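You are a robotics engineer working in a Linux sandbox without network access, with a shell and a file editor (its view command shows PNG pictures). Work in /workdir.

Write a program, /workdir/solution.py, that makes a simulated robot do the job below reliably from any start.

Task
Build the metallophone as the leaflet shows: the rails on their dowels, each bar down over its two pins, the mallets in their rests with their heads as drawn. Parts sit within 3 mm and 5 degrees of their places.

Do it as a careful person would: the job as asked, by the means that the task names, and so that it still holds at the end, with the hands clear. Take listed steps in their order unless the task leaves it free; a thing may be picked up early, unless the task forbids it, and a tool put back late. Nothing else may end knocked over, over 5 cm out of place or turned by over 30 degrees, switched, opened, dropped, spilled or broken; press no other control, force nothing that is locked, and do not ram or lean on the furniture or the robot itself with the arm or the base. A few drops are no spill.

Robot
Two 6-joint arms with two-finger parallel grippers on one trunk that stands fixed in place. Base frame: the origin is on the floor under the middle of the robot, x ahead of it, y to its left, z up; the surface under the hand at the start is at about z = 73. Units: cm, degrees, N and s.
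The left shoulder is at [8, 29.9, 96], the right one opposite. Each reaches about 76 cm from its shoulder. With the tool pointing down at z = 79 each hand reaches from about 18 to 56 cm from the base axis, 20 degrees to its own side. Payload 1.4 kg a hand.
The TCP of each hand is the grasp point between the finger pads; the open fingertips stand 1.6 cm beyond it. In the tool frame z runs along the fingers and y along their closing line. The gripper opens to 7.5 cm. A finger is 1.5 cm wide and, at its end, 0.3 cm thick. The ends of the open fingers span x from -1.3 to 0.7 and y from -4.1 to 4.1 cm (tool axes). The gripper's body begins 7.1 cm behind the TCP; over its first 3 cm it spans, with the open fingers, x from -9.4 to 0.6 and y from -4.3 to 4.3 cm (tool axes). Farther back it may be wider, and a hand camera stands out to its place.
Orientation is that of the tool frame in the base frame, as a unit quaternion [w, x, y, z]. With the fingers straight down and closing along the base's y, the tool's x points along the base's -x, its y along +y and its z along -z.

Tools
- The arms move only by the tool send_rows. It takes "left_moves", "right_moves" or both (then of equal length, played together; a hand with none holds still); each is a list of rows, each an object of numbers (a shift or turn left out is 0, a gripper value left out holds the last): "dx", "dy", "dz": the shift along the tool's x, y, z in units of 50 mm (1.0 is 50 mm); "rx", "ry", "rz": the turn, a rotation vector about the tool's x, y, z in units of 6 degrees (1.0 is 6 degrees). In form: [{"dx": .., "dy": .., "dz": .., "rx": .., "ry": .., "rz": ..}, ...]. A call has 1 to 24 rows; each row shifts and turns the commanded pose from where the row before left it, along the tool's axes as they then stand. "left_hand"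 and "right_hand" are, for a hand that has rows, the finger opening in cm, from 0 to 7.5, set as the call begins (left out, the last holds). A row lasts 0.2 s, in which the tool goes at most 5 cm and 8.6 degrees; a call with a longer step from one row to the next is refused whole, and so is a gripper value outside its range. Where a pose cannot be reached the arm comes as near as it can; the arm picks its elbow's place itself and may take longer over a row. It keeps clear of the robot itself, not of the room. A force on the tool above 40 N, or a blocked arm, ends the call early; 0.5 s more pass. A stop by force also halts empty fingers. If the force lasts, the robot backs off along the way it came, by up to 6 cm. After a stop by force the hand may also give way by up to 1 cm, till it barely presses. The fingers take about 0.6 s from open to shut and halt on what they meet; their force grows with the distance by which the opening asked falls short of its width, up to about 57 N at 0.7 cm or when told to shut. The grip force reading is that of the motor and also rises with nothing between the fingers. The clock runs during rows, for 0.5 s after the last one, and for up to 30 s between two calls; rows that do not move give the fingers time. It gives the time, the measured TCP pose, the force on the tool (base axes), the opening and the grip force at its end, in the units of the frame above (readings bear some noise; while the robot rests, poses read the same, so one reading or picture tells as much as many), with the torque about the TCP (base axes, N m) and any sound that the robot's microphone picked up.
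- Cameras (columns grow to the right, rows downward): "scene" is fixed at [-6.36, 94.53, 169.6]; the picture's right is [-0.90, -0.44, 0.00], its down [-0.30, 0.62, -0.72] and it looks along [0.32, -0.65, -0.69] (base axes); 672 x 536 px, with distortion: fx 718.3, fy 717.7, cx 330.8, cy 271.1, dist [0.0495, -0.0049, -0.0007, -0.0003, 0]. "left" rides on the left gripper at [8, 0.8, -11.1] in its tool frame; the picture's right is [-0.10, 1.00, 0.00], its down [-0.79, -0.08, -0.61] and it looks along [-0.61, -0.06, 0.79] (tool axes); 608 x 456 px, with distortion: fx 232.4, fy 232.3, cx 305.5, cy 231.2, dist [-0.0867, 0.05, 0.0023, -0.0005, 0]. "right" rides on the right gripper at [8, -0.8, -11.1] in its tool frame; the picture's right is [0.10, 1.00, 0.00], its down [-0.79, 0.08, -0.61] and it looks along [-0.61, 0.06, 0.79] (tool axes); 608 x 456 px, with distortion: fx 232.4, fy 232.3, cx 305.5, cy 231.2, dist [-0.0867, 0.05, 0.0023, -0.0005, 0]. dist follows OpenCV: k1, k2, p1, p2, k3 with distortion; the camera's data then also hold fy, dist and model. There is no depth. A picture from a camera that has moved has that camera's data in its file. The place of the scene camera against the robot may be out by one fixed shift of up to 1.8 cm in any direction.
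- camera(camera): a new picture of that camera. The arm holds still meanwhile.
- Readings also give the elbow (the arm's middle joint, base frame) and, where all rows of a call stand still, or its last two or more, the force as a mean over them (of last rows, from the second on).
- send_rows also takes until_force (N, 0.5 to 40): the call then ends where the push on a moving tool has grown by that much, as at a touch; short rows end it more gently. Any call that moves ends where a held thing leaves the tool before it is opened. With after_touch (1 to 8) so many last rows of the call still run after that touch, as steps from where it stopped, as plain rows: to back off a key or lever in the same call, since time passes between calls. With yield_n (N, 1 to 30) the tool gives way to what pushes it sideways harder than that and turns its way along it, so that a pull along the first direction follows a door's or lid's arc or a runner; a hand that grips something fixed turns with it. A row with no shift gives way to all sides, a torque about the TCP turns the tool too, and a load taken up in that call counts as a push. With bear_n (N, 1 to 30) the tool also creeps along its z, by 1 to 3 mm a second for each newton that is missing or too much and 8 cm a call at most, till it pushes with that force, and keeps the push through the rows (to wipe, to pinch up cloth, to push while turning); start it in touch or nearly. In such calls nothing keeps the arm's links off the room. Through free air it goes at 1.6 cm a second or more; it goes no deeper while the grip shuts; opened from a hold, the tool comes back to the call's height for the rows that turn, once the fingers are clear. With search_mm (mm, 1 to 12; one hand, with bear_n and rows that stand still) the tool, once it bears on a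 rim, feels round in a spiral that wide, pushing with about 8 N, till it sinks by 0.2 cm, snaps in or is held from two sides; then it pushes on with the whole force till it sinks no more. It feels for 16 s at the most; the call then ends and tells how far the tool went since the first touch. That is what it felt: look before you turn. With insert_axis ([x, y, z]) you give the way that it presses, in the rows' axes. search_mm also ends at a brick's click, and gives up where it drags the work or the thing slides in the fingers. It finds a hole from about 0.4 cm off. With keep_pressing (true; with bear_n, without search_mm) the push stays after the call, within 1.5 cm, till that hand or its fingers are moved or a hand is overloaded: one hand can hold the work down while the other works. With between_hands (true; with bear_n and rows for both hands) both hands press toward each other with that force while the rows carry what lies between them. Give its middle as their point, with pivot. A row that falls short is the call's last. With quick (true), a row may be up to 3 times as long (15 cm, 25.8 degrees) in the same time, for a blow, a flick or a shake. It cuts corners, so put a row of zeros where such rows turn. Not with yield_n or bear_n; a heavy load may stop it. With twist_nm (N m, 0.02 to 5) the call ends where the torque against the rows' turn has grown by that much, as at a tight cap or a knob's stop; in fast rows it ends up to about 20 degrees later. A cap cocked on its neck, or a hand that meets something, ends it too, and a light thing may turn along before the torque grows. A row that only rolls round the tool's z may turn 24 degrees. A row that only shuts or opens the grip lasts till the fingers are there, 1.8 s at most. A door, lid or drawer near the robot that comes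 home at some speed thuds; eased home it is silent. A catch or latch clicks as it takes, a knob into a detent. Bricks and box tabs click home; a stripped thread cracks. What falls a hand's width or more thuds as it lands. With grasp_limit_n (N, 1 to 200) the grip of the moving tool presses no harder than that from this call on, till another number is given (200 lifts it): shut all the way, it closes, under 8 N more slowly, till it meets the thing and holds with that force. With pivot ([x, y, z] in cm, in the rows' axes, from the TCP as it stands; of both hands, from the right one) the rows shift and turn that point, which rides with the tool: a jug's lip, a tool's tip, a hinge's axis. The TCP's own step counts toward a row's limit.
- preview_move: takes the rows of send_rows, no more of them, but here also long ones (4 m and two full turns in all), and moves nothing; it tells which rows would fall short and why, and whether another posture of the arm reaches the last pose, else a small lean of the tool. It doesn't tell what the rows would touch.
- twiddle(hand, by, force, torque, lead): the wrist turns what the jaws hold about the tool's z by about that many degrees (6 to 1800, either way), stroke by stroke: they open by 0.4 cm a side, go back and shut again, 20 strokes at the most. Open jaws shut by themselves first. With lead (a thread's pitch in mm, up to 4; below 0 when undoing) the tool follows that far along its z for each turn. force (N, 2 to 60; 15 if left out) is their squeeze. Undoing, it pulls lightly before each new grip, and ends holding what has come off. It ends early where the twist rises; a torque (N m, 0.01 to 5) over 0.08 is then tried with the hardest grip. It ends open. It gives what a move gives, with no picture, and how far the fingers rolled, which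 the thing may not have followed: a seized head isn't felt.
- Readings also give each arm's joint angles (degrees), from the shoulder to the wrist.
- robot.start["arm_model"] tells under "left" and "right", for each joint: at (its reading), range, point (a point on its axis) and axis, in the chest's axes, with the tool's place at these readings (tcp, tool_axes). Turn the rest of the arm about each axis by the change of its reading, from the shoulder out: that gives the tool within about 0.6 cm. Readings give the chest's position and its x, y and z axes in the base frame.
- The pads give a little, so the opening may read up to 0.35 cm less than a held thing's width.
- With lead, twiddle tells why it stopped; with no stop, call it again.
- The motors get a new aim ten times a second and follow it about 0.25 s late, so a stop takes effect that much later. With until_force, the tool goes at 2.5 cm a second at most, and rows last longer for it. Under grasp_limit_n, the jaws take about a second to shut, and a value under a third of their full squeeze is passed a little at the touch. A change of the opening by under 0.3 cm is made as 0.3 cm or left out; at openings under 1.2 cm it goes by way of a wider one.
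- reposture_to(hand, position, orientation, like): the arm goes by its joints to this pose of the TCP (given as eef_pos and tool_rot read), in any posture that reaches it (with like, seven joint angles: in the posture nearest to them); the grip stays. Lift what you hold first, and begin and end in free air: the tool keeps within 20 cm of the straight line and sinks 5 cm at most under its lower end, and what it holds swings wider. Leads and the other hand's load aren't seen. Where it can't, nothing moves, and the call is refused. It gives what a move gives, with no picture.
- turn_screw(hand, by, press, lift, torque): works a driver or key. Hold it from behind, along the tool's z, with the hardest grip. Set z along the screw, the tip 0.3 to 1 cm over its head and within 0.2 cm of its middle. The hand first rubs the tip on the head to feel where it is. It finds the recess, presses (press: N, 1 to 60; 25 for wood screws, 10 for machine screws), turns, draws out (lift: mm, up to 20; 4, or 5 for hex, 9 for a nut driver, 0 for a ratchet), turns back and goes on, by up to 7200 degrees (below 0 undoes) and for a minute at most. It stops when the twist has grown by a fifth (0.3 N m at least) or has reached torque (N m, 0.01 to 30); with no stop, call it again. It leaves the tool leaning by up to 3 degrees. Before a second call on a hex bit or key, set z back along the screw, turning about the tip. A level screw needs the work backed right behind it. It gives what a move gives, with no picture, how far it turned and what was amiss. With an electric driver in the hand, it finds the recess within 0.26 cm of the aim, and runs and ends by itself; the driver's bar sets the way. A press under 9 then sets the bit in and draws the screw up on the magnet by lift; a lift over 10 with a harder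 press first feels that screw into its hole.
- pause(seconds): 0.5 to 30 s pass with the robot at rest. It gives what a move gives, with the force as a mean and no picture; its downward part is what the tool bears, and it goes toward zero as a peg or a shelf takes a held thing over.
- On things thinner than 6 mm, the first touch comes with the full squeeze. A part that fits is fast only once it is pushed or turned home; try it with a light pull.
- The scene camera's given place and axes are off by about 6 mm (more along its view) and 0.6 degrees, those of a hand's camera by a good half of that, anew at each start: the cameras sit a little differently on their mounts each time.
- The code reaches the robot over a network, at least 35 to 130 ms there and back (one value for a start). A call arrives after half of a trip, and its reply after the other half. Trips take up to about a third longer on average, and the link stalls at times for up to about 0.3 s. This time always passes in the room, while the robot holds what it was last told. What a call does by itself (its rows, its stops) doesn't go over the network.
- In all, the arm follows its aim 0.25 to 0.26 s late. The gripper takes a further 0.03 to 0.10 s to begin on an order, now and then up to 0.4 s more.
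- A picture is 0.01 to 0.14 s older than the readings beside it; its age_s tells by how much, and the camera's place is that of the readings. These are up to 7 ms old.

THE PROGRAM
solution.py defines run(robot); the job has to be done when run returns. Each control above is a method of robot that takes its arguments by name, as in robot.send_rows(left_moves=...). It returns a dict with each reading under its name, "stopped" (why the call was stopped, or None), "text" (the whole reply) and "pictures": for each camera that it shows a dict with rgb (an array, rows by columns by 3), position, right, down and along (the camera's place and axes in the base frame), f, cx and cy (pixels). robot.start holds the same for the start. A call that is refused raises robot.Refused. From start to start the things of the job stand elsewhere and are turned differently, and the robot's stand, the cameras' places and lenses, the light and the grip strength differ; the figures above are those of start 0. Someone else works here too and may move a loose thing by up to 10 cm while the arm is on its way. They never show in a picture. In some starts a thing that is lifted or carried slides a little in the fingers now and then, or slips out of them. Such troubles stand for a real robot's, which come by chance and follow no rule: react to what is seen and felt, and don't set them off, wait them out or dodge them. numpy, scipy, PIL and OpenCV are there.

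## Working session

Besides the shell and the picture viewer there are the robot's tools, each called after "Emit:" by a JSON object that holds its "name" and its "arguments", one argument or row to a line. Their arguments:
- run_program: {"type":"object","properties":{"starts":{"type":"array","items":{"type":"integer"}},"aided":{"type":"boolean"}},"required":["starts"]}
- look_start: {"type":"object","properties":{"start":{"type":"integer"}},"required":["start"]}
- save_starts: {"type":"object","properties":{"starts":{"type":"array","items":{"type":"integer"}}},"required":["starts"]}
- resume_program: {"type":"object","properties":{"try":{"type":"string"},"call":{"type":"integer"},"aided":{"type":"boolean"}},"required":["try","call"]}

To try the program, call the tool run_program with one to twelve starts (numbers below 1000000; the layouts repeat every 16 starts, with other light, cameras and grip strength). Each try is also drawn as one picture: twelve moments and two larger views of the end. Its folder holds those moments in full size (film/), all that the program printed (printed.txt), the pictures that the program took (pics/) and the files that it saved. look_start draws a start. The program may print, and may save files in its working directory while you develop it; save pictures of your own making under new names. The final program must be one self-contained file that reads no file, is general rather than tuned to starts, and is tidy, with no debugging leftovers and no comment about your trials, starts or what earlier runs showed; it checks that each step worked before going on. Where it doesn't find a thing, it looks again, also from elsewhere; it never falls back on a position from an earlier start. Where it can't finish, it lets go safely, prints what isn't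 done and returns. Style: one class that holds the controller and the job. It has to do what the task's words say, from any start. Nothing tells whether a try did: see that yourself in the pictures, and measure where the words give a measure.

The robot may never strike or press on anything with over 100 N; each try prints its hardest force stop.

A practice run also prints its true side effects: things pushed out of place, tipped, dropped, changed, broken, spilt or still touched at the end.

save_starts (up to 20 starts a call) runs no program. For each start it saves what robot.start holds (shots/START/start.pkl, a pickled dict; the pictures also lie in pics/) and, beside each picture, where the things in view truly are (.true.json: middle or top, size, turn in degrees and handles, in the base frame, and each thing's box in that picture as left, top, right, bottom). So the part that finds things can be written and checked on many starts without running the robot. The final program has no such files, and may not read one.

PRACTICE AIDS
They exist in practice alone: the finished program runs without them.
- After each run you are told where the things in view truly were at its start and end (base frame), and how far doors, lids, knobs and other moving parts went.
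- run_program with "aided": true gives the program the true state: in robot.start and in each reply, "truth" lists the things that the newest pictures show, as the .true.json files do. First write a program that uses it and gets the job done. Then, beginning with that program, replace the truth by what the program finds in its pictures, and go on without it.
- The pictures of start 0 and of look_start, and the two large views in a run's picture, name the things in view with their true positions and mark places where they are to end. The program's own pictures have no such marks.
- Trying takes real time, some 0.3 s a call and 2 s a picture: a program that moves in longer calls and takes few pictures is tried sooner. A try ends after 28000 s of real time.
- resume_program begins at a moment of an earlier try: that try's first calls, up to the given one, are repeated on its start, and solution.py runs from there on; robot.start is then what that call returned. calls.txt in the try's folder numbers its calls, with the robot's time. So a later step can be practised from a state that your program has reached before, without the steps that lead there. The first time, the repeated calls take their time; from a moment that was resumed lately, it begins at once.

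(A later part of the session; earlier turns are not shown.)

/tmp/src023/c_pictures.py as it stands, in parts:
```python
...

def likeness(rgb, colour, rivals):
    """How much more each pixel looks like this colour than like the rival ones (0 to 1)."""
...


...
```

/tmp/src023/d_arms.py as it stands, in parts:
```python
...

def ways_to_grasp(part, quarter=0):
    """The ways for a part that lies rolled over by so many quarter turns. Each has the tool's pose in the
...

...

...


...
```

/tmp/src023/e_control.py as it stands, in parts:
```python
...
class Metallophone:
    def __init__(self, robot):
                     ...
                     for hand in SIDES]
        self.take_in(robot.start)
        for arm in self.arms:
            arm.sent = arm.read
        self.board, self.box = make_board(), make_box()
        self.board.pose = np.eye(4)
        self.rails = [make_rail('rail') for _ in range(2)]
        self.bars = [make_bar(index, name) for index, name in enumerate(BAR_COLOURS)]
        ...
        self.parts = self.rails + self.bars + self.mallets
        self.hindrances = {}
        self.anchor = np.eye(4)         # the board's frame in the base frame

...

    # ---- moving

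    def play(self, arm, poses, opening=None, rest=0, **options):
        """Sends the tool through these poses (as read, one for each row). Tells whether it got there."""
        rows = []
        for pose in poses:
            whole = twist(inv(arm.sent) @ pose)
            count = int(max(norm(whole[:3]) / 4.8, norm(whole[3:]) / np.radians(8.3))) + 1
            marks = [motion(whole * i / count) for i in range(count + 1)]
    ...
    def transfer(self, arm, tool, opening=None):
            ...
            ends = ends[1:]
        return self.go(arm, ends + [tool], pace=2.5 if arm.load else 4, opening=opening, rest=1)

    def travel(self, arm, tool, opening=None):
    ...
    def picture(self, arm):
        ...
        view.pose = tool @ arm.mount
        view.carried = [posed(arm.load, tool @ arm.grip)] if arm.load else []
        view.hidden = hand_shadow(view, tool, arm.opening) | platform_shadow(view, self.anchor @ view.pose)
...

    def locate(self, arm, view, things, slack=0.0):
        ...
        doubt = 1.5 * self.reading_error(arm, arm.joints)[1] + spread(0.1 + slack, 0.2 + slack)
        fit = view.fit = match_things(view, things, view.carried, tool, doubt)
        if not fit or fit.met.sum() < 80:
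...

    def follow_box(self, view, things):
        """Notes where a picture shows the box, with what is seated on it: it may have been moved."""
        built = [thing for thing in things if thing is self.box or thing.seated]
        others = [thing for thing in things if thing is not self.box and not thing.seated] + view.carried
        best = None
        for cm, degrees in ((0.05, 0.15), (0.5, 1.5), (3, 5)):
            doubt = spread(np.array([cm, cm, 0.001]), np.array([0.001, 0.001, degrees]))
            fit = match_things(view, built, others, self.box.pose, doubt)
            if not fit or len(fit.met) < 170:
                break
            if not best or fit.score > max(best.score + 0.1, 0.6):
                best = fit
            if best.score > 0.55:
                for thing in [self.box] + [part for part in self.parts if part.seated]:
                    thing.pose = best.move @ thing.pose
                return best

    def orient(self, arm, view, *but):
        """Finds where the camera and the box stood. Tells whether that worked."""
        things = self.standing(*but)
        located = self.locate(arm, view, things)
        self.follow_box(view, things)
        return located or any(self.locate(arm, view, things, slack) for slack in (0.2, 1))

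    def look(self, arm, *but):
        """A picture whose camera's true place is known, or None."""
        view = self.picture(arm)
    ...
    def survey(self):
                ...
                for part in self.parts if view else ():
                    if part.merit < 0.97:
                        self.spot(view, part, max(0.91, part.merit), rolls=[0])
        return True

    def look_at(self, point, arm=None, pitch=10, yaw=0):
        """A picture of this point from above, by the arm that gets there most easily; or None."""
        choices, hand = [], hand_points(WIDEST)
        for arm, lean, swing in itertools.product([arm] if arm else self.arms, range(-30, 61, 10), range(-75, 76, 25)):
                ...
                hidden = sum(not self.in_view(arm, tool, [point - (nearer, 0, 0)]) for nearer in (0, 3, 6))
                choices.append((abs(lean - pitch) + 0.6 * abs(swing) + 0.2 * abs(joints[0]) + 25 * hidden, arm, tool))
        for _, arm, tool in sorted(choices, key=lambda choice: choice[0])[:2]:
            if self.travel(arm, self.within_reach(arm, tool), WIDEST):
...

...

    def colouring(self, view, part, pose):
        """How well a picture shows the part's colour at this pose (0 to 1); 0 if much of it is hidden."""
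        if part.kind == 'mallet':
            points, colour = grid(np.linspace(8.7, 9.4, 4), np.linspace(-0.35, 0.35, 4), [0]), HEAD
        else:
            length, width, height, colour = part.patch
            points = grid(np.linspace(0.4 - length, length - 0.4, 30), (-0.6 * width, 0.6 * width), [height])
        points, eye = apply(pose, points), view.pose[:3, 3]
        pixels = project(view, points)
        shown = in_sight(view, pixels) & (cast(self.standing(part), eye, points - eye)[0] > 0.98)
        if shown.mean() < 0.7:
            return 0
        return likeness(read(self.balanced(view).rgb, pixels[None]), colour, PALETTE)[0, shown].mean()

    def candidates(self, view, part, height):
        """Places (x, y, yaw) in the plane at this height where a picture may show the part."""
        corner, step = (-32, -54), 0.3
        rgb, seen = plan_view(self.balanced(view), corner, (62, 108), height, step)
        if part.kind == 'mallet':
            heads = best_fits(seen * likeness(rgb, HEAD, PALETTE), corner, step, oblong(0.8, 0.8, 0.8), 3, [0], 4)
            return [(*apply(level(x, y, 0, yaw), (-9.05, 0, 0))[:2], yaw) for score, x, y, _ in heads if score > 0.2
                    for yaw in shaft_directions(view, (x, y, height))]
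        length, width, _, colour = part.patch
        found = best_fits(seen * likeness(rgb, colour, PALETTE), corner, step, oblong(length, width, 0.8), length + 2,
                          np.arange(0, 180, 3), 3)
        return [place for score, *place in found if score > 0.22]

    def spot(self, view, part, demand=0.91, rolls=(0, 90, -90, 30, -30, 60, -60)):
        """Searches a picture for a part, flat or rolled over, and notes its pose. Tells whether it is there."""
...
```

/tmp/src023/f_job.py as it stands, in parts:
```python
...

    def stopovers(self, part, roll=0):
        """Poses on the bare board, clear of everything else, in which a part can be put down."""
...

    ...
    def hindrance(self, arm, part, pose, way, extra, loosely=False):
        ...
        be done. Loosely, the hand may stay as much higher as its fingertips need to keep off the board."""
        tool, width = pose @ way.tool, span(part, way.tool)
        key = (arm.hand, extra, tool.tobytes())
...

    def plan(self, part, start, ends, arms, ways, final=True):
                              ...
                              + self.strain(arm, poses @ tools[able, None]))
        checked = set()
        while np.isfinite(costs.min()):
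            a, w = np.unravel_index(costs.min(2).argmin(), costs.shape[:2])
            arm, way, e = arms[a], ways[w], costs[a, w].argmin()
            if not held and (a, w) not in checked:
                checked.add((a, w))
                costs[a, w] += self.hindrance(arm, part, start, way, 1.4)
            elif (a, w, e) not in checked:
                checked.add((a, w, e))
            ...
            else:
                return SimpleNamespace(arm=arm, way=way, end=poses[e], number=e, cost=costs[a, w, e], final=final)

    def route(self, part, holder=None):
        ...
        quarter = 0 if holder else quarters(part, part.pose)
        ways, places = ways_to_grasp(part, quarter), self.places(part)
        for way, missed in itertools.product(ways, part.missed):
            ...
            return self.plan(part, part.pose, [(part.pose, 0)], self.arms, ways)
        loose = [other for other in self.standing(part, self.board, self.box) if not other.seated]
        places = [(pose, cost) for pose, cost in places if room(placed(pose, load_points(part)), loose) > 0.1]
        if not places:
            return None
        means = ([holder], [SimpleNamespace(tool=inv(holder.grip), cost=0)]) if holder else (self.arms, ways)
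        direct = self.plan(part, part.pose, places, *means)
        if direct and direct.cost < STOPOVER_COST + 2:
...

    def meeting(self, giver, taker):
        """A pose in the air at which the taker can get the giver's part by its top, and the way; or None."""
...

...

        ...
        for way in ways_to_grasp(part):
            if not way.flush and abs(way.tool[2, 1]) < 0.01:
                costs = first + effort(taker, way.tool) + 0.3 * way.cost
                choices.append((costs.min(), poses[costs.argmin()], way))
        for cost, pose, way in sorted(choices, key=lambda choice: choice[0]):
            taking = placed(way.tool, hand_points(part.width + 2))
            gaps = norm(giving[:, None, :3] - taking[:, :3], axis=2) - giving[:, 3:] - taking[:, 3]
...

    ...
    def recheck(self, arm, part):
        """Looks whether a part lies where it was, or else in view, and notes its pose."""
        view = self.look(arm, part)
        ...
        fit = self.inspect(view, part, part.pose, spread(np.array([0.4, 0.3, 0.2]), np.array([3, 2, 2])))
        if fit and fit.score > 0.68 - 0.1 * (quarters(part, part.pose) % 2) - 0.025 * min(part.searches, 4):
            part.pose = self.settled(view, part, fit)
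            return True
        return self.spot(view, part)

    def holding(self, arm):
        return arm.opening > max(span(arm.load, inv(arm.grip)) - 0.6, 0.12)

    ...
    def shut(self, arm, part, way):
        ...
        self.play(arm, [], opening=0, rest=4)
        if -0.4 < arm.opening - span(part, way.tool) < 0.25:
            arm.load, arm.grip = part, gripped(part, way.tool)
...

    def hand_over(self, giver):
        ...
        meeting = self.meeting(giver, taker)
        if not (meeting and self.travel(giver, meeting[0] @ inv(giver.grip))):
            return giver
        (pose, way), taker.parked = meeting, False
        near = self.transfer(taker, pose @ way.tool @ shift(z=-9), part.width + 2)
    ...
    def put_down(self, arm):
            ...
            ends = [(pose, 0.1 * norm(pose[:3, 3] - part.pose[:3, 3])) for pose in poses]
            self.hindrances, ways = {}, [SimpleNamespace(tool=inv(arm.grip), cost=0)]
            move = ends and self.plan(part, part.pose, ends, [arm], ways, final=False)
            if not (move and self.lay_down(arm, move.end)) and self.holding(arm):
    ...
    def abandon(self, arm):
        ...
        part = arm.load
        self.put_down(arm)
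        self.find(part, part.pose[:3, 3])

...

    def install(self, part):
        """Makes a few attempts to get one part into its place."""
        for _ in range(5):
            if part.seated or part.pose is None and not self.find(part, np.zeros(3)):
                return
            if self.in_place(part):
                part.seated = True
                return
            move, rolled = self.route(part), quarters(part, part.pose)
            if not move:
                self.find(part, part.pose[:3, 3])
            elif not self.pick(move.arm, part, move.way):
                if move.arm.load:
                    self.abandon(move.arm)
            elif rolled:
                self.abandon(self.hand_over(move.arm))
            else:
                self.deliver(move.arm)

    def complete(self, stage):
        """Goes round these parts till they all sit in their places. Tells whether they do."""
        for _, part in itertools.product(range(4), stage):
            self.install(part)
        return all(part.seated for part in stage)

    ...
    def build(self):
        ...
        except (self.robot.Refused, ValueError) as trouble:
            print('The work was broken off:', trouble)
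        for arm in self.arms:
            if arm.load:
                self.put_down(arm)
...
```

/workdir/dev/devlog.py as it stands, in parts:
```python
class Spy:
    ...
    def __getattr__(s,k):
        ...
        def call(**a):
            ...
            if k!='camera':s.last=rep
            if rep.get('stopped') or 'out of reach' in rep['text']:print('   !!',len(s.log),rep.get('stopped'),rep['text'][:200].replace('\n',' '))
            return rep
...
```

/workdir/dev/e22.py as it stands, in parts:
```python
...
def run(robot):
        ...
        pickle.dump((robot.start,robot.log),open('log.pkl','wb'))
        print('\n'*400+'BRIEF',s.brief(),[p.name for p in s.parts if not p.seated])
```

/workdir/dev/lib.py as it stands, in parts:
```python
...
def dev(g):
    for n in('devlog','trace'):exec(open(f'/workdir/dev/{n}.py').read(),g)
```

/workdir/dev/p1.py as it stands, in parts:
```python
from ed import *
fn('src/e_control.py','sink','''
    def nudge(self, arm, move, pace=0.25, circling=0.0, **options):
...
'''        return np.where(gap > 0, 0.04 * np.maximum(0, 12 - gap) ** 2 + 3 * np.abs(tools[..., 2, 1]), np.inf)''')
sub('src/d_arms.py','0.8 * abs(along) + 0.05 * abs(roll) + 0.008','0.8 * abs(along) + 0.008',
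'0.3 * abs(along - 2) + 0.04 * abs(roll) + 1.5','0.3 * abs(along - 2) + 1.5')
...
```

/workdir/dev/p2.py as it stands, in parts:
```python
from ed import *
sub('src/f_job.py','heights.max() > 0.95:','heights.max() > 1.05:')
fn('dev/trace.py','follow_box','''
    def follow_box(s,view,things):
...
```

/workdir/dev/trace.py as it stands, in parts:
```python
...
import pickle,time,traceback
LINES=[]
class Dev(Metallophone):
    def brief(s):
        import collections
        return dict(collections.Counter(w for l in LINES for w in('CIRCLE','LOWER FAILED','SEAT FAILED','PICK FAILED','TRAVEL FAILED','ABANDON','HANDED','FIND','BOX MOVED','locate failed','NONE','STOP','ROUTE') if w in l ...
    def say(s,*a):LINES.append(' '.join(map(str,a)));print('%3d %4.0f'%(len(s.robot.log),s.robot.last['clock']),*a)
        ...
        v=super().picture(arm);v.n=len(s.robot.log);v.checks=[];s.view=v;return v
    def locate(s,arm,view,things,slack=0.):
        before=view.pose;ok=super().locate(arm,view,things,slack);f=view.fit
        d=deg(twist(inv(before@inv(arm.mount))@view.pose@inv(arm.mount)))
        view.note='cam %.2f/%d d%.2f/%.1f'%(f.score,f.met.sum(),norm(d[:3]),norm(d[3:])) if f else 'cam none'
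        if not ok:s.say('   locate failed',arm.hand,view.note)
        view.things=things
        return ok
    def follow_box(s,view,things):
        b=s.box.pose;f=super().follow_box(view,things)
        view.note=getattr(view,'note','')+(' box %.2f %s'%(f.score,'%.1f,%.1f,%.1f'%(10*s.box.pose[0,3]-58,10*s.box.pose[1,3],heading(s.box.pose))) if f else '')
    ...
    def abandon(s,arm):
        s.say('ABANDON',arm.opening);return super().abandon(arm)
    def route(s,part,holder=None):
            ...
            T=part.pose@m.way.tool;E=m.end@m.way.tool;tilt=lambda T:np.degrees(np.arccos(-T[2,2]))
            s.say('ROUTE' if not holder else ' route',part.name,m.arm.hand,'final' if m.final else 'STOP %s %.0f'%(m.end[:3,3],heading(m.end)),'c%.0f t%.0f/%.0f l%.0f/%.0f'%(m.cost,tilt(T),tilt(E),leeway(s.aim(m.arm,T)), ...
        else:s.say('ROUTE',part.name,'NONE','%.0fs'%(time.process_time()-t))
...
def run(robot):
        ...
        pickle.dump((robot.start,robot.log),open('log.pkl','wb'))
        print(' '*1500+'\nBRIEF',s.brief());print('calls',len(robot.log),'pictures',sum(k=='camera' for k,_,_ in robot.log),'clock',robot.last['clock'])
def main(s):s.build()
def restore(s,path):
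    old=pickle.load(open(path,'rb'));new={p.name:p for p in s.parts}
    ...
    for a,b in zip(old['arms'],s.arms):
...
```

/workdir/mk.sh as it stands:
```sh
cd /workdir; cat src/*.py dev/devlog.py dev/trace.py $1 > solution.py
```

```bash
cd /workdir/dev; cat > /tmp/edit1.py <<'E'
import sys;sys.path.insert(0,'/workdir/dev')
from ed import *
C='src/e_control.py';J='src/f_job.py'
sub(C,"""        self.take_in(robot.start)
        for arm in self.arms:
            arm.sent = arm.read
""","""        self.take_in(robot.start)
        self.start_afresh()
""","""                arm.sent = arm.read
                return False
        return True
""","""                self.start_afresh()
                return False
        return True
""","""    # ---- moving

""","""    # ---- moving

    def start_afresh(self):
        \"\"\"Takes the arms to be told to stay where they are, as they are after a stop.\"\"\"
        for arm in self.arms:
            arm.sent = arm.read

""","""        return self.go(arm, ends + [tool], pace=2.5 if arm.load else 4, opening=opening, rest=1)
""","""        arrived = self.go(arm, ends + [tool], pace=2.5 if arm.load else 4, opening=opening, rest=1)
        if norm(twist(inv(arm.sent) @ arm.read) * (1, 1, 1, 20, 20, 20)) > 1.3:
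            arm.sent = arm.read
        return arrived
""","view.carried = [posed(arm.load, tool @ arm.grip)] if arm.load else []","view.screens = [posed(arm.load, tool @ arm.grip)] if arm.load else []",
"fit = view.fit = match_things(view, things, view.carried, tool, doubt)","fit = match_things(view, things, view.screens, tool, doubt)")
fn(C,'follow_box','''
    def follow_box(self, view, things):
        """Notes where a picture shows the box, with what is seated on it: it may have been moved."""
        built = [thing for thing in things if thing is self.box or thing.seated]
        others = [thing for thing in things if thing is not self.box and not thing.seated] + view.screens
        searches = [(np.eye(4), 0.05, 0.15), (np.eye(4), 0.5, 1.5), (np.eye(4), 3, 5)]
        searches += [(turn(z=way) @ shift(7) @ turn(z=-way), 2.5, 6) for way in range(0, 360, 45)]
        best = None
        for away, cm, degrees in searches:
            doubt = spread(np.array([cm, cm, 0.001]), np.array([0.001, 0.001, degrees]))
            fit = match_things(view, [posed(thing, away @ thing.pose) for thing in built], others,
                               away @ self.box.pose, doubt)
            if not fit or len(fit.met) < (400 if away[:3, 3].any() else 170):
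                if not best:
                    break
            elif not best or fit.score > max(best.score + 0.1, 0.6):
                best, best.move = fit, fit.move @ away
            if best.score > 0.55:
                for thing in [self.box] + [part for part in self.parts if part.seated]:
                    thing.pose = best.move @ thing.pose
                return best
''')
fn(C,'orient','''
    def orient(self, arm, view, *but):
        """Finds where the camera and the box stood, trusting all but these things. Tells whether that worked."""
        things = self.standing(*but)
        view.screens += [thing for thing in but if thing.pose is not None]
        located = self.locate(arm, view, things)
        self.follow_box(view, things)
        return located or any(self.locate(arm, view, things, slack) for slack in (0.2, 1))
''')
sub(C,"""                    if part.merit < 0.97:
                        self.spot(view, part, max(0.91, part.merit), rolls=[0])
""","""                    fits = self.guesses(view, part, rolls=[0]) if part.merit < 0.95 else []
                    if fits and fits[0].merit > max(0.85, part.merit):
                        part.pose, part.merit = self.settled(view, part, fits[0], 3), fits[0].merit
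""",'''    def look_at(self, point, arm=None, pitch=10, yaw=0):
        """A picture of this point from above, by the arm that gets there most easily; or None."""
''','''    def look_at(self, point, arm=None, pitch=10, yaw=0, unlike=()):
        """A picture of this point from above, from elsewhere than these pictures if that can be; or None."""
''',"""                choices.append((abs(lean - pitch) + 0.6 * abs(swing) + 0.2 * abs(joints[0]) + 25 * hidden, arm, tool))
""","""                alike = sum(max(0, 1 - norm((tool @ arm.mount - view.pose)[:3, 3]) / 18) for view in unlike)
                choices.append((abs(lean - pitch) + 0.6 * abs(swing) + 0.2 * abs(joints[0]) + 25 * hidden
                                + 100 * alike, arm, tool))
""")
fn(C,'colouring','''
    def colouring(self, view, part, pose):
        """How well a picture shows the part's colour at this pose (0 to 1); 0 if much of it is hidden."""
        if part.kind == 'mallet':
            points, colour = grid(np.linspace(8.7, 9.4, 4), np.linspace(-0.35, 0.35, 4), [0]), HEAD
        else:
            length, width, height, colour = part.patch
            points = grid(np.linspace(0.4 - length, length - 0.4, 30), (-0.6 * width, 0.6 * width), [height])
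        points, eye = apply(pose, points), view.pose[:3, 3]
        pixels = project(view, points)
        shown = in_sight(view, pixels) & (cast(self.standing(part), eye, points - eye)[0] > 0.98)
        if shown.mean() < 0.55:
            return 0
        return likeness(read(self.balanced(view).rgb, pixels[None]), colour, PALETTE)[0, shown].mean()

    def judge(self, view, part, pose, doubt):
        """A fit of a part with its merit, for its edges, for its ends, pins and holes, and for its colour.
        None if the colour isn't seen there, or if the part's twin lies there."""
        fit = self.inspect(view, part, pose, doubt)
        colour = self.colouring(view, part, fit.pose) if fit else 0
        twins = [other for other in self.standing(part) if other.name == part.name]
        if colour > 0.25 and room(placed(fit.pose, load_points(part)) + (0, 0, 0, 0), twins) > -0.3:
            details = fit.met[np.abs(fit.edges.along @ fit.pose[:3, 0]) < 0.999]
            oddity = np.interp(abs(banking(fit.pose)), (5, 20, 70, 85), (0, 0.04, 0.04, 0.02))
            fit.merit = 0.5 * fit.score + 0.5 * details.sum() / (len(details) + 3) + 0.2 * colour - oddity
            fit.view = view
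            return fit
'''.replace(" + (0, 0, 0, 0)",""))
fn(C,'spot','''
    def guesses(self, view, part, rolls=(0, 90, -90, 30, -30, 60, -60)):
        """Fits of a part wherever a picture may show it, flat or rolled over; the best first."""
        eye, others, fits = view.pose[:3, 3], self.standing(part), []
        top, rolls = ((0, 0, 0), [0]) if part.kind == 'mallet' else ((0, 0, part.patch[2]), rolls)
        for height in (1.4, 5):
            for (x, y, yaw), roll in itertools.product(self.candidates(view, part, height), rolls):
                ray = np.array([x, y, height]) - eye
                for _ in range(3):
                    pose = lying(part, x, y, yaw, others, roll)
                    x, y, _ = eye + ray * (apply(pose, top)[2] - eye[2]) / ray[2]
                sight = np.r_[unit(ray) @ pose[:3, :3], 0, 0, 0]
                doubt = spread(np.array([0.6, 0.3, 0.4 if roll else 0.1]), np.array([8 if roll % 90 else 3, 3, 2.5]))
                fits.append(self.judge(view, part, pose, doubt + 0.5 * np.outer(sight, sight)))
            if any(fit and fit.merit > 0.95 for fit in fits):
                break
        return best_first(fits)

    def agreed(self, part, guess, views):
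        """A guess, fitted to the picture that it comes from and to the one of these that best bears it out.
        Its merit is the mean in the two."""
        pairs = []
        for view in views:
            second = view is not guess.view and self.judge(view, part, guess.pose, 6 * guess.cover + spread(0.12, 1.5))
            first = second and self.judge(guess.view, part, second.pose, spread(0.04, 0.3))
            if first:
                second.merit, second.shared = (first.merit + second.merit) / 2, True
                pairs.append(second)
        return max(pairs, key=lambda fit: fit.merit, default=None)
''')
fn(C,'settled','''
    def settled(self, view, part, fit, reach=0.5):
        """The pose of a fit, set down on what is under it if that is near and the picture agrees."""
        roll = 90 * quarters(part, fit.pose)
        rest = lying(part, *fit.pose[:2, 3], heading(fit.pose), self.standing(part), roll)
        doubt = spread(np.array([0.4, 0.4, 0.01]), np.array([0.05, 0.05, 1.5]))
        resting = (np.abs(bearings(part, rest) - bearings(part, fit.pose)).max() < reach
                   and self.inspect(view, part, rest, doubt, rest @ turn(x=-roll)))
        sunken = fit.pose[2, 3] < rest[2, 3] and abs(banking(fit.pose) - roll) < 8
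        pose = resting.pose if resting and resting.score > fit.score - (0.2 if sunken else 0.04) else fit.pose
        return lettered(view, part, pose) if part.kind == 'bar' else pose
''')
fn(C,'find','''
    def find(self, part):
        """Looks for a part where it was last, then all over the board and beside it, until two pictures
        agree on its pose. Tells whether it was found."""
        last = np.eye(4) if part.pose is None else part.pose
        part.pose, part.searches = None, part.searches + 1
        spots = grid((-10, 7), (-30, -10, 10, 30), [1])
        spots = list(spots[np.argsort(norm(spots[:, :2] - last[:2, 3], axis=1))])
        spots = [np.r_[last[:2, 3], 1]] * 3 + spots + [spot * (2, 1.4, 1) for spot in spots]
        views, guesses, found = [], [], []
        while spots and len(views) < 24:
            view = self.look_at(spots.pop(0), yaw=30 * (part.searches % 3 - 1), unlike=views[-3:])
            if not view:
                continue
            new = self.guesses(view, part) + [self.judge(view, part, last, spread(0.3, 2))]
            new = [guess for guess in best_first(new)[:5] if guess.merit > 0.65]
            found = best_first(found + [self.agreed(part, guess, views) for guess in new]
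                               + [self.agreed(part, guess, [view]) for guess in guesses[:8]])
            if found and found[0].merit > max(0.86 - 0.012 * len(views), 0.76):
                break
            if new and new[0].merit > max([0.75] + [guess.merit for guess in guesses]):
                spots.insert(0, np.r_[new[0].pose[:2, 3], 1])
            views, guesses = views + [view], best_first(guesses + new)
        if found and found[0].merit > 0.72:
            part.pose = self.settled(found[0].view, part, found[0])
        return part.pose is not None
''')
sub(C,"second.merit, second.shared = (first.merit + second.merit) / 2, True","second.merit = (first.merit + second.merit) / 2")
sub('src/c_pictures.py','''def likeness(''','''def best_first(fits):
    """These fits by their merit, less those that are None."""
    return sorted(filter(None, fits), key=lambda fit: -fit.merit)


def likeness(''')
E
python /tmp/edit1.py; grep -n "find(\|spot(\|carried" ../src/*.py
```

```text
../src/e_control.py:474:    def find(self, part):
../src/f_job.py:151:        return self.spot(view, part)
../src/f_job.py:183:                self.find(part, planned[:3, 3])
../src/f_job.py:331:                    self.find(part, move.end[:3, 3])
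../src/f_job.py:352:        self.find(part, part.pose[:3, 3])
../src/f_job.py:359:            if part.seated or part.pose is None and not self.find(part, np.zeros(3)):
../src/f_job.py:366:                self.find(part, part.pose[:3, 3])
../src/f_job.py:391:                    self.find(part, goal[:3, 3])
```

```bash
cd /workdir/dev; cat > /tmp/edit2.py <<'E'
import sys;sys.path.insert(0,'/workdir/dev')
from ed import *
C='src/e_control.py';J='src/f_job.py';A='src/d_arms.py'
fn(A,'ways_to_grasp','''
def make_way(tool, width, cost=0, flush=False):
    """A way to set the hand on a part: the tool's pose in the part's frame, the width between the fingers,
    a cost, and whether the tips feel for the ground."""
    return SimpleNamespace(tool=tool, width=width, cost=cost, flush=flush)


def present_way(arm):
    return make_way(inv(arm.grip), span(arm.load, inv(arm.grip)))


def ways_to_grasp(part, quarter=0):
    """The ways for a part that lies rolled over by so many quarter turns."""
    ways, thickness = [], part.section[1]
    middle = shift(z=thickness / 2) @ turn(x=-90 * quarter)

    def add(tool, cost, flush=False):
        ways.append(make_way(tool, span(part, tool), cost + lean, flush))

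    for pitch, flip in itertools.product(range(-40, 55, 5), (0, 180)):
        tips = fingertips_down(pitch)
        lean = 0.03 * abs(pitch - 10) + 1.5 * (pitch < 0) + 0.025 * max(0, pitch - 25) ** 2
        if part.kind == 'rail' and not quarter:
            for pins in range(-2, 3):
                add(level(pins * PIN_PITCH, 0, FELT_TOP + 0.15, flip + 90) @ tips, 0.6 * pins ** 2)
        elif part.kind == 'mallet':
            for along, roll, depth in itertools.product((2, 0, 4, -2), range(-40, 41, 10), (0.6, 0.3)):
                add(level(along, 0, 0, flip) @ turn(x=roll) @ shift(z=-depth) @ tips,
                    0.3 * abs(along - 2) + 1.5 * (depth < 0.5) + 2 * (flip == 0))
        else:
            end = min(part.half - 0.9, 6)
            for along in (0, -1, 1, -2.2, 2.2, -3.5, 3.5, -end, end):
                aside = 0.8 * abs(along) + 8 * (abs(along) == end)
                if quarter % 2 == 0:
                    add(middle @ level(along, 0, -thickness / 2, flip) @ tips, aside + 1, flush=True)
                for roll in range(-24, 25, 3) if along == 0 else (-12, 0, 12):
                    depth = 0.2 if quarter % 2 else np.interp(abs(roll), (0, 12, 21, 24), (0.55, 0.75, 0.75, 0.67))
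                    add(middle @ level(along, 0, 0, flip) @ turn(x=roll) @ shift(z=-depth) @ tips,
                        aside + 0.008 * roll ** 2 + 1.5 * max(0, abs(roll) - 15))
    return ways


def ways_to_drag(bar):
    """The ways to stand the shut fingertips on a bar as it lies."""
    section = apply(bar.pose, grid([0], (-1.1, 1.1), (0, BAR_TOP)))
    top = inv(bar.pose) @ level(*section.mean(0)[:2], section[:, 2].max(), heading(bar.pose))
    return [make_way(top @ turn(z=yaw) @ fingertips_down(pitch), 0, 0.1 * abs(pitch))
            for yaw, pitch in grid(range(0, 360, 30), range(-20, 41, 10))]
''')
sub(J,"tool, width = pose @ way.tool, span(part, way.tool)","tool, width = pose @ way.tool, way.width",
"""        checked = set()
        while np.isfinite(costs.min()):
            a, w = np.unravel_index(costs.min(2).argmin(), costs.shape[:2])
            arm, way, e = arms[a], ways[w], costs[a, w].argmin()
            if not held and (a, w) not in checked:
                checked.add((a, w))
                costs[a, w] += self.hindrance(arm, part, start, way, 1.4)
""","""        checked, extras = set(), {}
        while np.isfinite(costs.min()):
            a, w = np.unravel_index(costs.min(2).argmin(), costs.shape[:2])
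            arm, way, e = arms[a], ways[w], costs[a, w].argmin()
            if not held and (a, w) not in extras:
                tight = np.isinf(self.hindrance(arm, part, start, way, 1.4))
                extras[a, w] = 0.7 if tight else 1.4
                costs[a, w] += self.hindrance(arm, part, start, way, extras[a, w]) + 12 * tight
""","""                return SimpleNamespace(arm=arm, way=way, end=poses[e], number=e, cost=costs[a, w, e], final=final)
""","""                return SimpleNamespace(arm=arm, way=way, extra=extras.get((a, w)), end=poses[e], number=e,
                                       cost=costs[a, w, e], final=final)
""","""        loose = [other for other in self.standing(part, self.board, self.box) if not other.seated]
        places = [(pose, cost) for pose, cost in places if room(placed(pose, load_points(part)), loose) > 0.1]
        if not places:
            return None
        means = ([holder], [SimpleNamespace(tool=inv(holder.grip), cost=0)]) if holder else (self.arms, ways)
""","""        if not places:
            return None
        means = ([holder], [present_way(holder)]) if holder else (self.arms, ways)
""","ways, places = ways_to_grasp(part, quarter), self.places(part)","ways, places = ways_to_grasp(part, quarter), self.vacant(part)",
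'''    def stopovers(''','''    def vacant(self, part):
        """Those of a part's places in which no loose part lies."""
        loose = [other for other in self.standing(part, self.board, self.box) if not other.seated]
        return [(pose, cost) for pose, cost in self.places(part) if room(placed(pose, load_points(part)), loose) > 0.1]

    def stopovers(''',
'''    def meeting(''','''    def shove(self, bar):
        """A short drag of a bar along its ground to where there is room to grasp it; None if there is none."""
        things, roll = self.standing(bar), 90 * quarters(bar, bar.pose)
        sheet = placed(bar.pose, grid(np.linspace(-bar.half, bar.half, 45), np.linspace(-1.1, 1.1, 9), [0.25], [0]))
        least = min(room(sheet, things) - 0.05, 0.05)
        low = lying(bar, *bar.pose[:2, 3], heading(bar.pose), things, roll)
        for distance, way in grid((1.2, 2.2, 3.2), (0, 180, 90, 270, 45, 135, 225, 315)):
            step = level(0, 0, 0, heading(bar.pose) + way)[:3, 0] * distance
            end = shift(*step) @ bar.pose
            rest = lying(bar, *end[:2, 3], heading(end), things, roll)
            if (all(room(placed(shift(*share * step), sheet), things) > least for share in np.linspace(0.2, 1, 5))
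                    and (bearings(bar, low) - bearings(bar, rest))[:, 2].max() < 0.6
                    and self.plan(bar, end, [(end, 0)], self.arms, ways_to_grasp(bar, roll // 90))):
                return self.plan(bar, bar.pose, [(end, 0)], self.arms, ways_to_drag(bar))

    def meeting(''',
"""            if not way.flush and abs(way.tool[2, 1]) < 0.01:
""","""            if not way.flush and abs(way.tool[2, 1]) < 0.01 and abs(way.tool[2, 0]) < 0.6:
""","taking = placed(way.tool, hand_points(part.width + 2))","taking = placed(way.tool, np.vstack([hand_points(way.width + extra) for extra in (0, 2)]))",
"""        if fit and fit.score > 0.68 - 0.1 * (quarters(part, part.pose) % 2) - 0.025 * min(part.searches, 4):
            part.pose = self.settled(view, part, fit)
            return True
        return self.spot(view, part)
""","""        seen = fit and fit.score > 0.68 - 0.1 * (quarters(part, part.pose) % 2) - 0.025 * min(part.searches, 4)
        if seen:
            part.pose = self.settled(view, part, fit)
        return seen
""","Looks whether a part lies where it was, or else in view, and notes its pose.","Looks whether a part lies about where it was, and notes its pose.",
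"return arm.opening > max(span(arm.load, inv(arm.grip)) - 0.6, 0.12)","return arm.opening > max(present_way(arm).width - 0.6, 0.12)",
"if -0.4 < arm.opening - span(part, way.tool) < 0.25:","if -0.35 < arm.opening - way.width < 0.08:",
"self.find(part, move.end[:3, 3])","self.find(part)",
"            self.hindrances, ways = {}, [SimpleNamespace(tool=inv(arm.grip), cost=0)]\n            move = ends and self.plan(part, part.pose, ends, [arm], ways, final=False)",
"            self.hindrances = {}\n            move = ends and self.plan(part, part.pose, ends, [arm], [present_way(arm)], final=False)",
"        self.put_down(arm)\n        self.find(part, part.pose[:3, 3])","        self.put_down(arm)\n        self.find(part)",
"""                    self.find(part, goal[:3, 3])
                    part.seated = part.pose is not None and self.in_place(part)
""","""                    part.seated = self.find(part) and self.in_place(part)
""","""            print('The work was broken off:', trouble)
""","""            print('The work was broken off:', trouble)
            self.start_afresh()
""","""        if not (meeting and self.travel(giver, meeting[0] @ inv(giver.grip))):
            return giver
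""","""        part.missed.append(inv(giver.grip))
        if not (meeting and self.travel(giver, meeting[0] @ inv(giver.grip))):
            return giver
""")
fn(J,'pick','''
    def approach(self, part, move, opening):
        """Brings the hand just over a part, watching whether it still lies as it did. Tells if the hand is there."""
        arm, planned = move.arm, part.pose
        if not self.travel(arm, shift(z=4) @ planned @ move.way.tool, opening):
            return False
        for tries, gap in enumerate((2, 1.4, 1.4, 1.4)):
            if not self.recheck(arm, part):
                self.find(part)
                return False
            goal = shift(z=gap) @ part.pose @ move.way.tool
            if (norm(bearings(part, part.pose) - bearings(part, planned), axis=1).max() > 0.6
                    or part.pose[:3, 2] @ planned[:3, 2] < 0.98 and part.kind != 'mallet'
                    or not self.come_down(arm, goal)):
                return False
            amiss = np.abs((inv(goal) @ self.tool(arm))[:3, 3])
            if tries and amiss[0] < 0.4 and amiss[1] < move.extra / 5 + 0.04 * tries:
                return abs(arm.opening - opening) < 0.35
        return False

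    def pick(self, part, move):
        """Takes hold of a part and lifts it. Tells whether it is in the hand."""
        arm, way = move.arm, move.way
        if not self.approach(part, move, way.width + move.extra):
            return False
        grasp = shift(z=-0.3 * way.flush) @ part.pose @ way.tool
        self.sink(arm, self.tool(arm)[2, 3] - grasp[2, 3])
        if not self.shut(arm, part, way):
            self.let_go(arm, way.width + move.extra)
            part.missed.append(way.tool)
            return False
        part.seated, part.moves = False, part.moves + 1
        self.sink(arm, -3, pace=0.5)
        self.watch(arm)
        return self.holding(arm)

    def drag(self, bar, move):
        """Presses the shut fingertips on a bar, and draws it along."""
        arm, step = move.arm, (move.end - bar.pose)[:3, 3]
        if self.approach(bar, move, 0):
            self.sink(arm, self.tool(arm)[2, 3] - apply(bar.pose, (0, 0, BAR_TOP / 2))[2] - FINGER_END + 0.6)
            start = self.tool(arm)
            for _ in range(2):
                self.nudge(arm, shift(*(step - (self.tool(arm) - start)[:3, 3]) * (1, 1, 0)))
            self.sink(arm, -4, pace=0.5)
''')
fn(J,'install','''
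    def install(self, part):
        """Makes a few attempts to get one part into its place."""
        for _ in range(5):
            if part.seated or part.pose is None and not self.find(part):
                return
            part.seated = self.in_place(part)
            if part.seated or not self.vacant(part):
                return
            move, rolled = self.route(part), quarters(part, part.pose)
            if not move:
                move = part.kind == 'bar' and self.shove(part)
                if move:
                    self.drag(part, move)
                if not (self.find(part) and move):
                    return
            elif not self.pick(part, move):
                if move.arm.load:
                    self.abandon(move.arm)
            elif rolled:
                self.abandon(self.hand_over(move.arm))
            else:
                self.deliver(move.arm)
''')
T='dev/trace.py'
fn(T,'locate','''
    def locate(s,arm,view,things,slack=0.):
        before=view.pose;ok=super().locate(arm,view,things,slack);f=LAST[0]
        d=deg(twist(inv(before@inv(arm.mount))@view.pose@inv(arm.mount)))
        view.note='cam %.2f/%d d%.2f/%.1f'%(f.score,f.met.sum(),norm(d[:3]),norm(d[3:])) if f else 'cam none'
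        if not ok:s.say('   locate failed',arm.hand,view.note)
        view.things=things
        return ok
''')
sub(T,"LINES=[]\n","LINES=[];LAST=[None];_mt=match_things\ndef match_things(*a):\n    LAST[0]=_mt(*a);return LAST[0]\n","'STOP','ROUTE')","'STOP','ROUTE','DRAG','tight','!!','DROPPED')")
fn(T,'spot','''
    def guesses(s,view,part,**k):
        g=super().guesses(view,part,**k)
        if not k:s.say('  guesses',view.n,view.note,' | '.join('%.2f %s@%.0f'%(f.merit,f.pose[:3,3].round(1),banking(f.pose)) for f in g[:3]))
        return g
    def settled(s,view,part,fit,*a):
        p=super().settled(view,part,fit,*a)
        if hasattr(fit,'merit'):s.say('  spot',part.name,'%.2f'%fit.merit,p[:3,3],'%.0f'%heading(p),'slope %.0f bank %.0f'%(np.degrees(np.arcsin(p[2,0])),banking(p)),view.n)
        return p
    def drag(s,bar,move):
        s.say('DRAG',(move.end-bar.pose)[:3,3],move.arm.hand);super().drag(bar,move)
    def shut(s,arm,part,way):
        d=(inv(part.pose@way.tool)@s.tool(arm))[:3,3];ok=super().shut(arm,part,way)
        s.say('  shut',ok,arm.opening,'amiss',d,'flush'*way.flush);return ok
''')
fn(T,'find','''
    def find(s,part):
        s.say('FIND',part.name,None if part.pose is None else part.pose[:3,3]);ok=super().find(part)
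        if not ok:s.say(' NOT FOUND')
        return ok
''')
fn(T,'pick','''
    def pick(s,part,move):
        ok=super().pick(part,move)
        if not ok:s.say(' PICK FAILED',move.arm.opening)
        return ok
''')
sub(T,"'flush'*getattr(m.way,'flush',0),","'flush'*m.way.flush,'tight'*(m.extra==.7),",
"s.say('ABANDON',arm.opening)","s.say('ABANDON' if s.holding(arm) else 'DROPPED',arm.opening)",
"('pose','seated','merit','moves','missed')","('pose','seated','merit','moves','missed','searches')")
sub('dev/devlog.py',"print('   !!',len(s.log),","LINES.append('!!');print('   !!',len(s.log),")
sub('dev/e22.py',"print('\\n'*400+'BRIEF'","print(' '*1500+'\\nBRIEF'")
E
python /tmp/edit2.py; cat > t27.py <<'E'
from t25 import *
# offline find from logged pictures: t27.py RUN STATE PART n n n
R,s=make(sys.argv[1],int(sys.argv[2]));part=s.parts[int(sys.argv[3])];ns=[n for n in map(int,sys.argv[4:]) if R.rec[n-1][0]=='camera']
def look_at(*a,**k):
    if ns:n=ns.pop(0);v=view_at(R,s,n);v and setattr(v,'n',n);return v
s.look_at=look_at;part.pose=None
t=time.time();print(s.find(part),time.time()-t)
E
python t27.py 023_start51 13 0 $(seq 58 74); python t27.py 023_start51 13 0 $(seq 81 126) | tail -5;python t27.py 023_start51 298 3 $(seq 314 328); python t27.py 023_start48 1070 11 $(seq 1038 1085)
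```

```text
  0    0 FIND rail None
  1    0   guesses 60 cam 0.71/784 d0.49/0.5 box 0.66 0.2,0.0,0.0 0.74 [11.8 -5.5  3.5]@95 | 0.71 [13.3 -5.6  1.8]@1 | 0.71 [13.1 -2.5  2.2]@-0
  2    0   guesses 62 cam 0.67/856 d0.26/0.3 box 0.63 0.2,0.0,0.0 0.65 [ 11.9 -11.3   3.1]@-0 | 0.53 [ 11.3 -10.8   3.8]@94 | 0.52 [13.3 -1.9  2. ]@1
  3    0   guesses 65 cam 0.71/847 d0.47/1.5 box 0.68 0.1,-0.0,-0.0 0.86 [12.3 -0.1  3.1]@-1 | 0.74 [12.9 11.1  2.9]@-1 | 0.69 [12.8  0.1  3.3]@-20
  3    0   spot rail 0.85 [12.29  0.01  3.24] 88 slope -0 bank -0 60
True 21.947269916534424
  1    0   guesses 84 cam 0.70/930 d0.42/0.8 box 0.64 0.2,0.1,0.0 0.72 [37.2 12.4  0.3]@52 | 0.60 [37.1 10.7 -0.5]@32
  2    0   guesses 87 cam 0.71/823 d0.52/1.6 box 0.67 0.1,-0.0,-0.0 0.89 [12.3 -0.   3.1]@-1 | 0.79 [12.1 -8.1  2.7]@-1 | 0.66 [12.8 -0.1  3.2]@-17
  3    0   guesses 89 cam 0.69/881 d0.21/0.1 box 0.64 0.1,-0.1,-0.0 0.75 [11.7 -2.4  3.7]@94 | 0.72 [12.6 14.1  3.6]@93 | 0.69 [12.6 -3.   2.5]@16
  3    0   spot rail 0.87 [12.26  0.07  3.24] 87 slope 0 bank -0 89
True 20.91746234893799
  0    0 FIND orange bar None
  1    0   guesses 315 cam 0.76/1072 d0.11/0.2 box 0.73 0.1,0.1,0.1 0.91 [ 9.2 10.4  5.4]@-38 | 0.87 [ 8.8 10.4  6. ]@-41 | 0.87 [ 8.8 10.4  6. ]@-42
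  2    0   guesses 317 cam 0.73/921 d0.02/0.2 box 0.68 0.1,0.2,0.0 0.71 [ 9.1 10.8  5.5]@1 | 0.69 [ 8.7 10.4  6. ]@-4 | 0.69 [ 9.1 10.9  5.5]@1
  2    0   spot orange bar 0.87 [ 9.14 10.48  5.54] -0 slope 0 bank -37 317
True 10.140746831893921
  0    0 FIND mallet None
  1    0   guesses 1040 cam 0.77/972 d0.06/0.1 box 0.75 2.7,1.4,0.7 0.92 [ -8.8 -22.7   0.7]@0 | 0.92 [ -8.8 -22.7   0.7]@-0 | 0.76 [ 14.4 -52.3  -0.2]@-0
  2    0   guesses 1042 cam 0.79/433 d0.02/0.1 box 0.75 2.8,1.4,0.7 0.97 [ -9.6 -22.7   0.6]@-0 | 0.75 [-18.5 -30.5   0.4]@-0
  2    0   spot mallet 0.95 [ -9.53 -22.78   2.24] -90 slope -7 bank -0 1040
True 3.144571542739868
```

```bash
cd /workdir/dev; cat > t28.py <<'E'
from t25 import *
for n in(328,695,712):
    R,s=make('023_start51',n);p=s.bars[1];print(n,p.pose[:3,3],banking(p.pose),[b.seated for b in s.bars])
    m=s.route(p);t=time.time();m=s.shove(p);print(m and ((m.end-p.pose)[:3,3],m.arm.hand,m.cost),time.time()-t)
E
python t28.py; tail -n 60 ../runs/023_start51/printed.txt | grep -v '^$' | tail -3 | cut -c1-200; awk '$1>=700' ../runs/023_start51/printed.txt | grep spot | cut -c1-70
```

```text
328 [ 8.24 11.19  6.26] -33.387214296653234 [True, False, False, False, False, False, False, False]
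  0    0 ROUTE orange bar left final c15 t37/20 l24/21 flush tight 3s
(array([ 1.2 , -0.04,  0.  ]), 'left', np.float64(0.1570266421078279)) 1.1255624294281006
695 [ 9.17 11.31  4.9 ] 0.0008439607905964614 [True, False, True, True, True, True, True, True]
  0    0 ROUTE orange bar NONE 2s
(array([-1.2 , -0.01,  0.  ]), 'left', np.float64(0.04033639269129389)) 2.249474048614502
712 [ 9.17 11.3   4.9 ] -0.001623877008437629 [True, False, True, True, True, True, True, True]
  0    0 ROUTE orange bar NONE 2s
(array([-1.2 , -0.01,  0.  ]), 'left', np.float64(0.014109621154189008)) 2.268895149230957
BRIEF {'ROUTE': 51, 'TRAVEL FAILED': 9, 'SEAT FAILED': 7, 'ABANDON': 10, 'FIND': 32, 'locate failed': 6, 'PICK FAILED': 11, 'HANDED': 1, 'STOP': 13, 'NONE': 17} ['orange bar', 'mallet', 'mallet']
702 1714   spot orange bar [ 9.06 11.33  4.9 ] -1 tilt 1 0.49/0.00 0.5
706 1729   spot orange bar [ 9.03 11.32  4.91] -0 tilt 1 0.51/0.00 0.5
708 1734   spot orange bar [ 9.04 11.31  4.9 ] -0 tilt 1 0.53/0.00 0.5
710 1742   spot orange bar [ 9.15 11.29  4.9 ] -0 tilt 1 0.42/0.50 0.5
712 1750   spot orange bar [ 9.17 11.3   4.9 ] 0 tilt 1 0.36/0.48 0.37
719 1777   spot orange bar [ 9.08 11.32  4.91] -0 tilt 1 0.56/0.00 0.5
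723 1792   spot orange bar [ 9.13 11.31  4.9 ] -1 tilt 1 0.52/0.28 0.3
725 1798   spot orange bar [ 9.03 11.31  4.9 ] -1 tilt 1 0.33/0.23 0.2
727 1806   spot orange bar [ 9.15 11.27  4.9 ] -0 tilt 1 0.33/0.43 0.4
729 1814   spot orange bar [ 9.12 11.38  4.97] 0 tilt 16 0.39/0.36 0.5
```

```bash
cd /workdir; python - <<'E'
import sys;sys.path.insert(0,'dev')
from ed import *
sub('src/f_job.py',"grid((1.2, 2.2, 3.2),","grid((2.2, 1.3, 3.2),")
E
cat > dev/e23.py <<'E'

def main(s):
    restore(s,'/workdir/runs/023_start51/state712.pkl')
    s.install(s.bars[1]);print(s.bars[1].seated)
E
./mk.sh dev/e23.py; sed -n '711,713p' runs/023_start51/calls.txt
```

```text
711 1750.2 s send_rows
712 1750.3 s camera
713 1759.3 s send_rows
```

Emit:
{"name": "resume_program", "arguments": {
  "try": "023_start51",
  "call": 712
}}

```text
start 51: the program ran to its end; ended at 1842 s after 42 calls; force stops 0; side effects: none; picture: runs/024_start51/film.png
truly, at the start (base frame, cm): pin rail middle [38.7, 9.0, 75.3], turned -90.0 degrees; pin rail middle [33.5, 9.0, 75.3], turned -90.0 degrees; tone bar middle [49.4, -19.5, 75.3], turned 0.0 degrees; tone bar middle [54.8, 37.5, 75.3], turned 0.0 degrees; tone bar middle [60.2, -19.5, 75.3], turned 0.0 degrees; tone bar middle [44.0, 37.5, 75.3], turned 0.0 degrees; tone bar middle [44.0, -19.5, 75.3], turned 0.0 degrees; tone bar middle [60.2, 37.5, 75.3], turned 0.0 degrees; tone bar middle [54.8, -19.5, 75.3], turned 0.0 degrees; tone bar middle [49.4, 37.5, 75.3], turned 0.0 degrees; lesson mallet middle [35.4, 37.0, 75.4], turned 90.0 degrees; lesson mallet middle [35.4, -19.0, 75.4], turned -90.0 degrees; metallophone work board middle [46.5, 9.0, 74.4], turned -90.0 degrees; workbench lamp switch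 middle [25.8, -60.2, 63.3], turned to 7.0 degrees (shut -7.0, open 7.0); yellow choir t-shirt middle [63.0, -45.4, 76.3], its own corners (two of the hem, then the upper outer ends) [[56.4, -45.7, 73.1], [62.0, -45.9, 73.1], [65.8, -55.3, 73.1], [57.2, -37.6, 73.6]], the middle of its top edge [71.2, -46.0, 73.2], 20% lying open; metallophone sound box middle [52.3, 9.0, 76.2], turned -90.0 degrees
truly, at the end (base frame, cm): pin rail middle [58.7, 9.1, 78.7], turned -92.0 degrees; pin rail middle [52.4, 9.1, 78.7], turned -88.0 degrees; tone bar middle [55.6, 22.5, 79.1], turned -90.0 degrees; tone bar middle [55.7, 18.7, 79.1], turned -90.0 degrees; tone bar middle [55.6, 14.8, 79.1], turned -89.0 degrees; tone bar middle [55.6, 10.9, 79.1], turned -88.0 degrees; tone bar middle [55.7, 7.2, 79.1], turned -90.0 degrees; tone bar middle [55.6, 3.4, 79.1], turned -89.0 degrees; tone bar middle [55.6, -0.3, 79.1], turned -90.0 degrees; tone bar middle [55.7, -4.2, 79.1], turned -90.0 degrees; lesson mallet middle [35.4, 37.0, 75.4], turned 90.0 degrees; lesson mallet middle [35.4, -19.0, 75.4], turned -90.0 degrees; metallophone sound box middle [52.3, 9.0, 76.2], turned -90.0 degrees; metallophone leaflet middle [77.4, 16.4, 86.3], turned -94.0 degrees; metallophone work board middle [46.5, 9.0, 74.4], turned -90.0 degrees; workbench lamp switch middle [25.8, -60.2, 63.3], turned to 7.0 degrees (shut -7.0, open 7.0)
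truly, parts that move: workbench lamp switch turns from -7 (shut) to 7 (open) degrees: 7 at the start, 7 to 7 on the way, 7 at the end
.62/422 d0.14/0.2 box 0.59 0.1,0.3,0.0 0.70 0.71 slip 0.03/0.3 off [-1.5  1.4 29.6 -1.5  1.5 30.4] F1
 31 1827   watch True w2.07 cam 0.62/439 d0.17/0.3 box 0.61 0.2,0.4,0.1 0.69 0.70 slip 0.00/0.1 off [-2.2 -3.3 23.3 -2.2 -2.7 23.3] F1
 33 1830   watch True w2.07 cam 0.61/424 d0.04/0.2 box 0.60 0.2,0.4,0.0 0.67 0.68 slip 0.00/0.1 off [ 0.8  1.2 13.9  0.8  0.8 13.7] F1
 35 1832   watch True w2.07 cam 0.61/435 d0.02/0.2 box 0.60 0.2,0.4,0.0 0.68 0.68 slip 0.01/0.0 off [-0.3  0.9 12.4 -0.3  0.7 12.7] F1
 35 1832   lower
 37 1835   watch True w2.07 cam 0.61/427 d0.07/0.2 box 0.60 0.2,0.5,0.0 0.67 0.67 slip 0.02/0.3 off [0.2 0.4 6.6 0.2 0.1 6.5] F1
 39 1837   watch True w2.07 cam 0.63/466 d0.07/0.2 box 0.63 0.2,0.5,0.0 0.65 0.64 slip 0.01/0.2 off [0.5 0.3 0.6 0.5 0.3 0.4] F5
 42 1842   confirm orange bar True True cam 0.62/427 d0.07/0.2 box 0.61 0.3,0.6,0.0 0.64 0.66 [ 1.2  0.4 -0.   1.2  0.5  0. ]
True
                                                                                                                                                                                                                                                                                                                                                                                                                                                                                                                                                                                                                                                                                                                                                                                                                                                                                                                                                                                                                                                                                                                                                                                                                                                                                                                                                                                                       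                                                                                                                                                     
BRIEF {'NONE': 1, 'ROUTE': 2, 'DRAG': 1, 'FIND': 1}
calls 42 pictures 15 clock 1841.7
```

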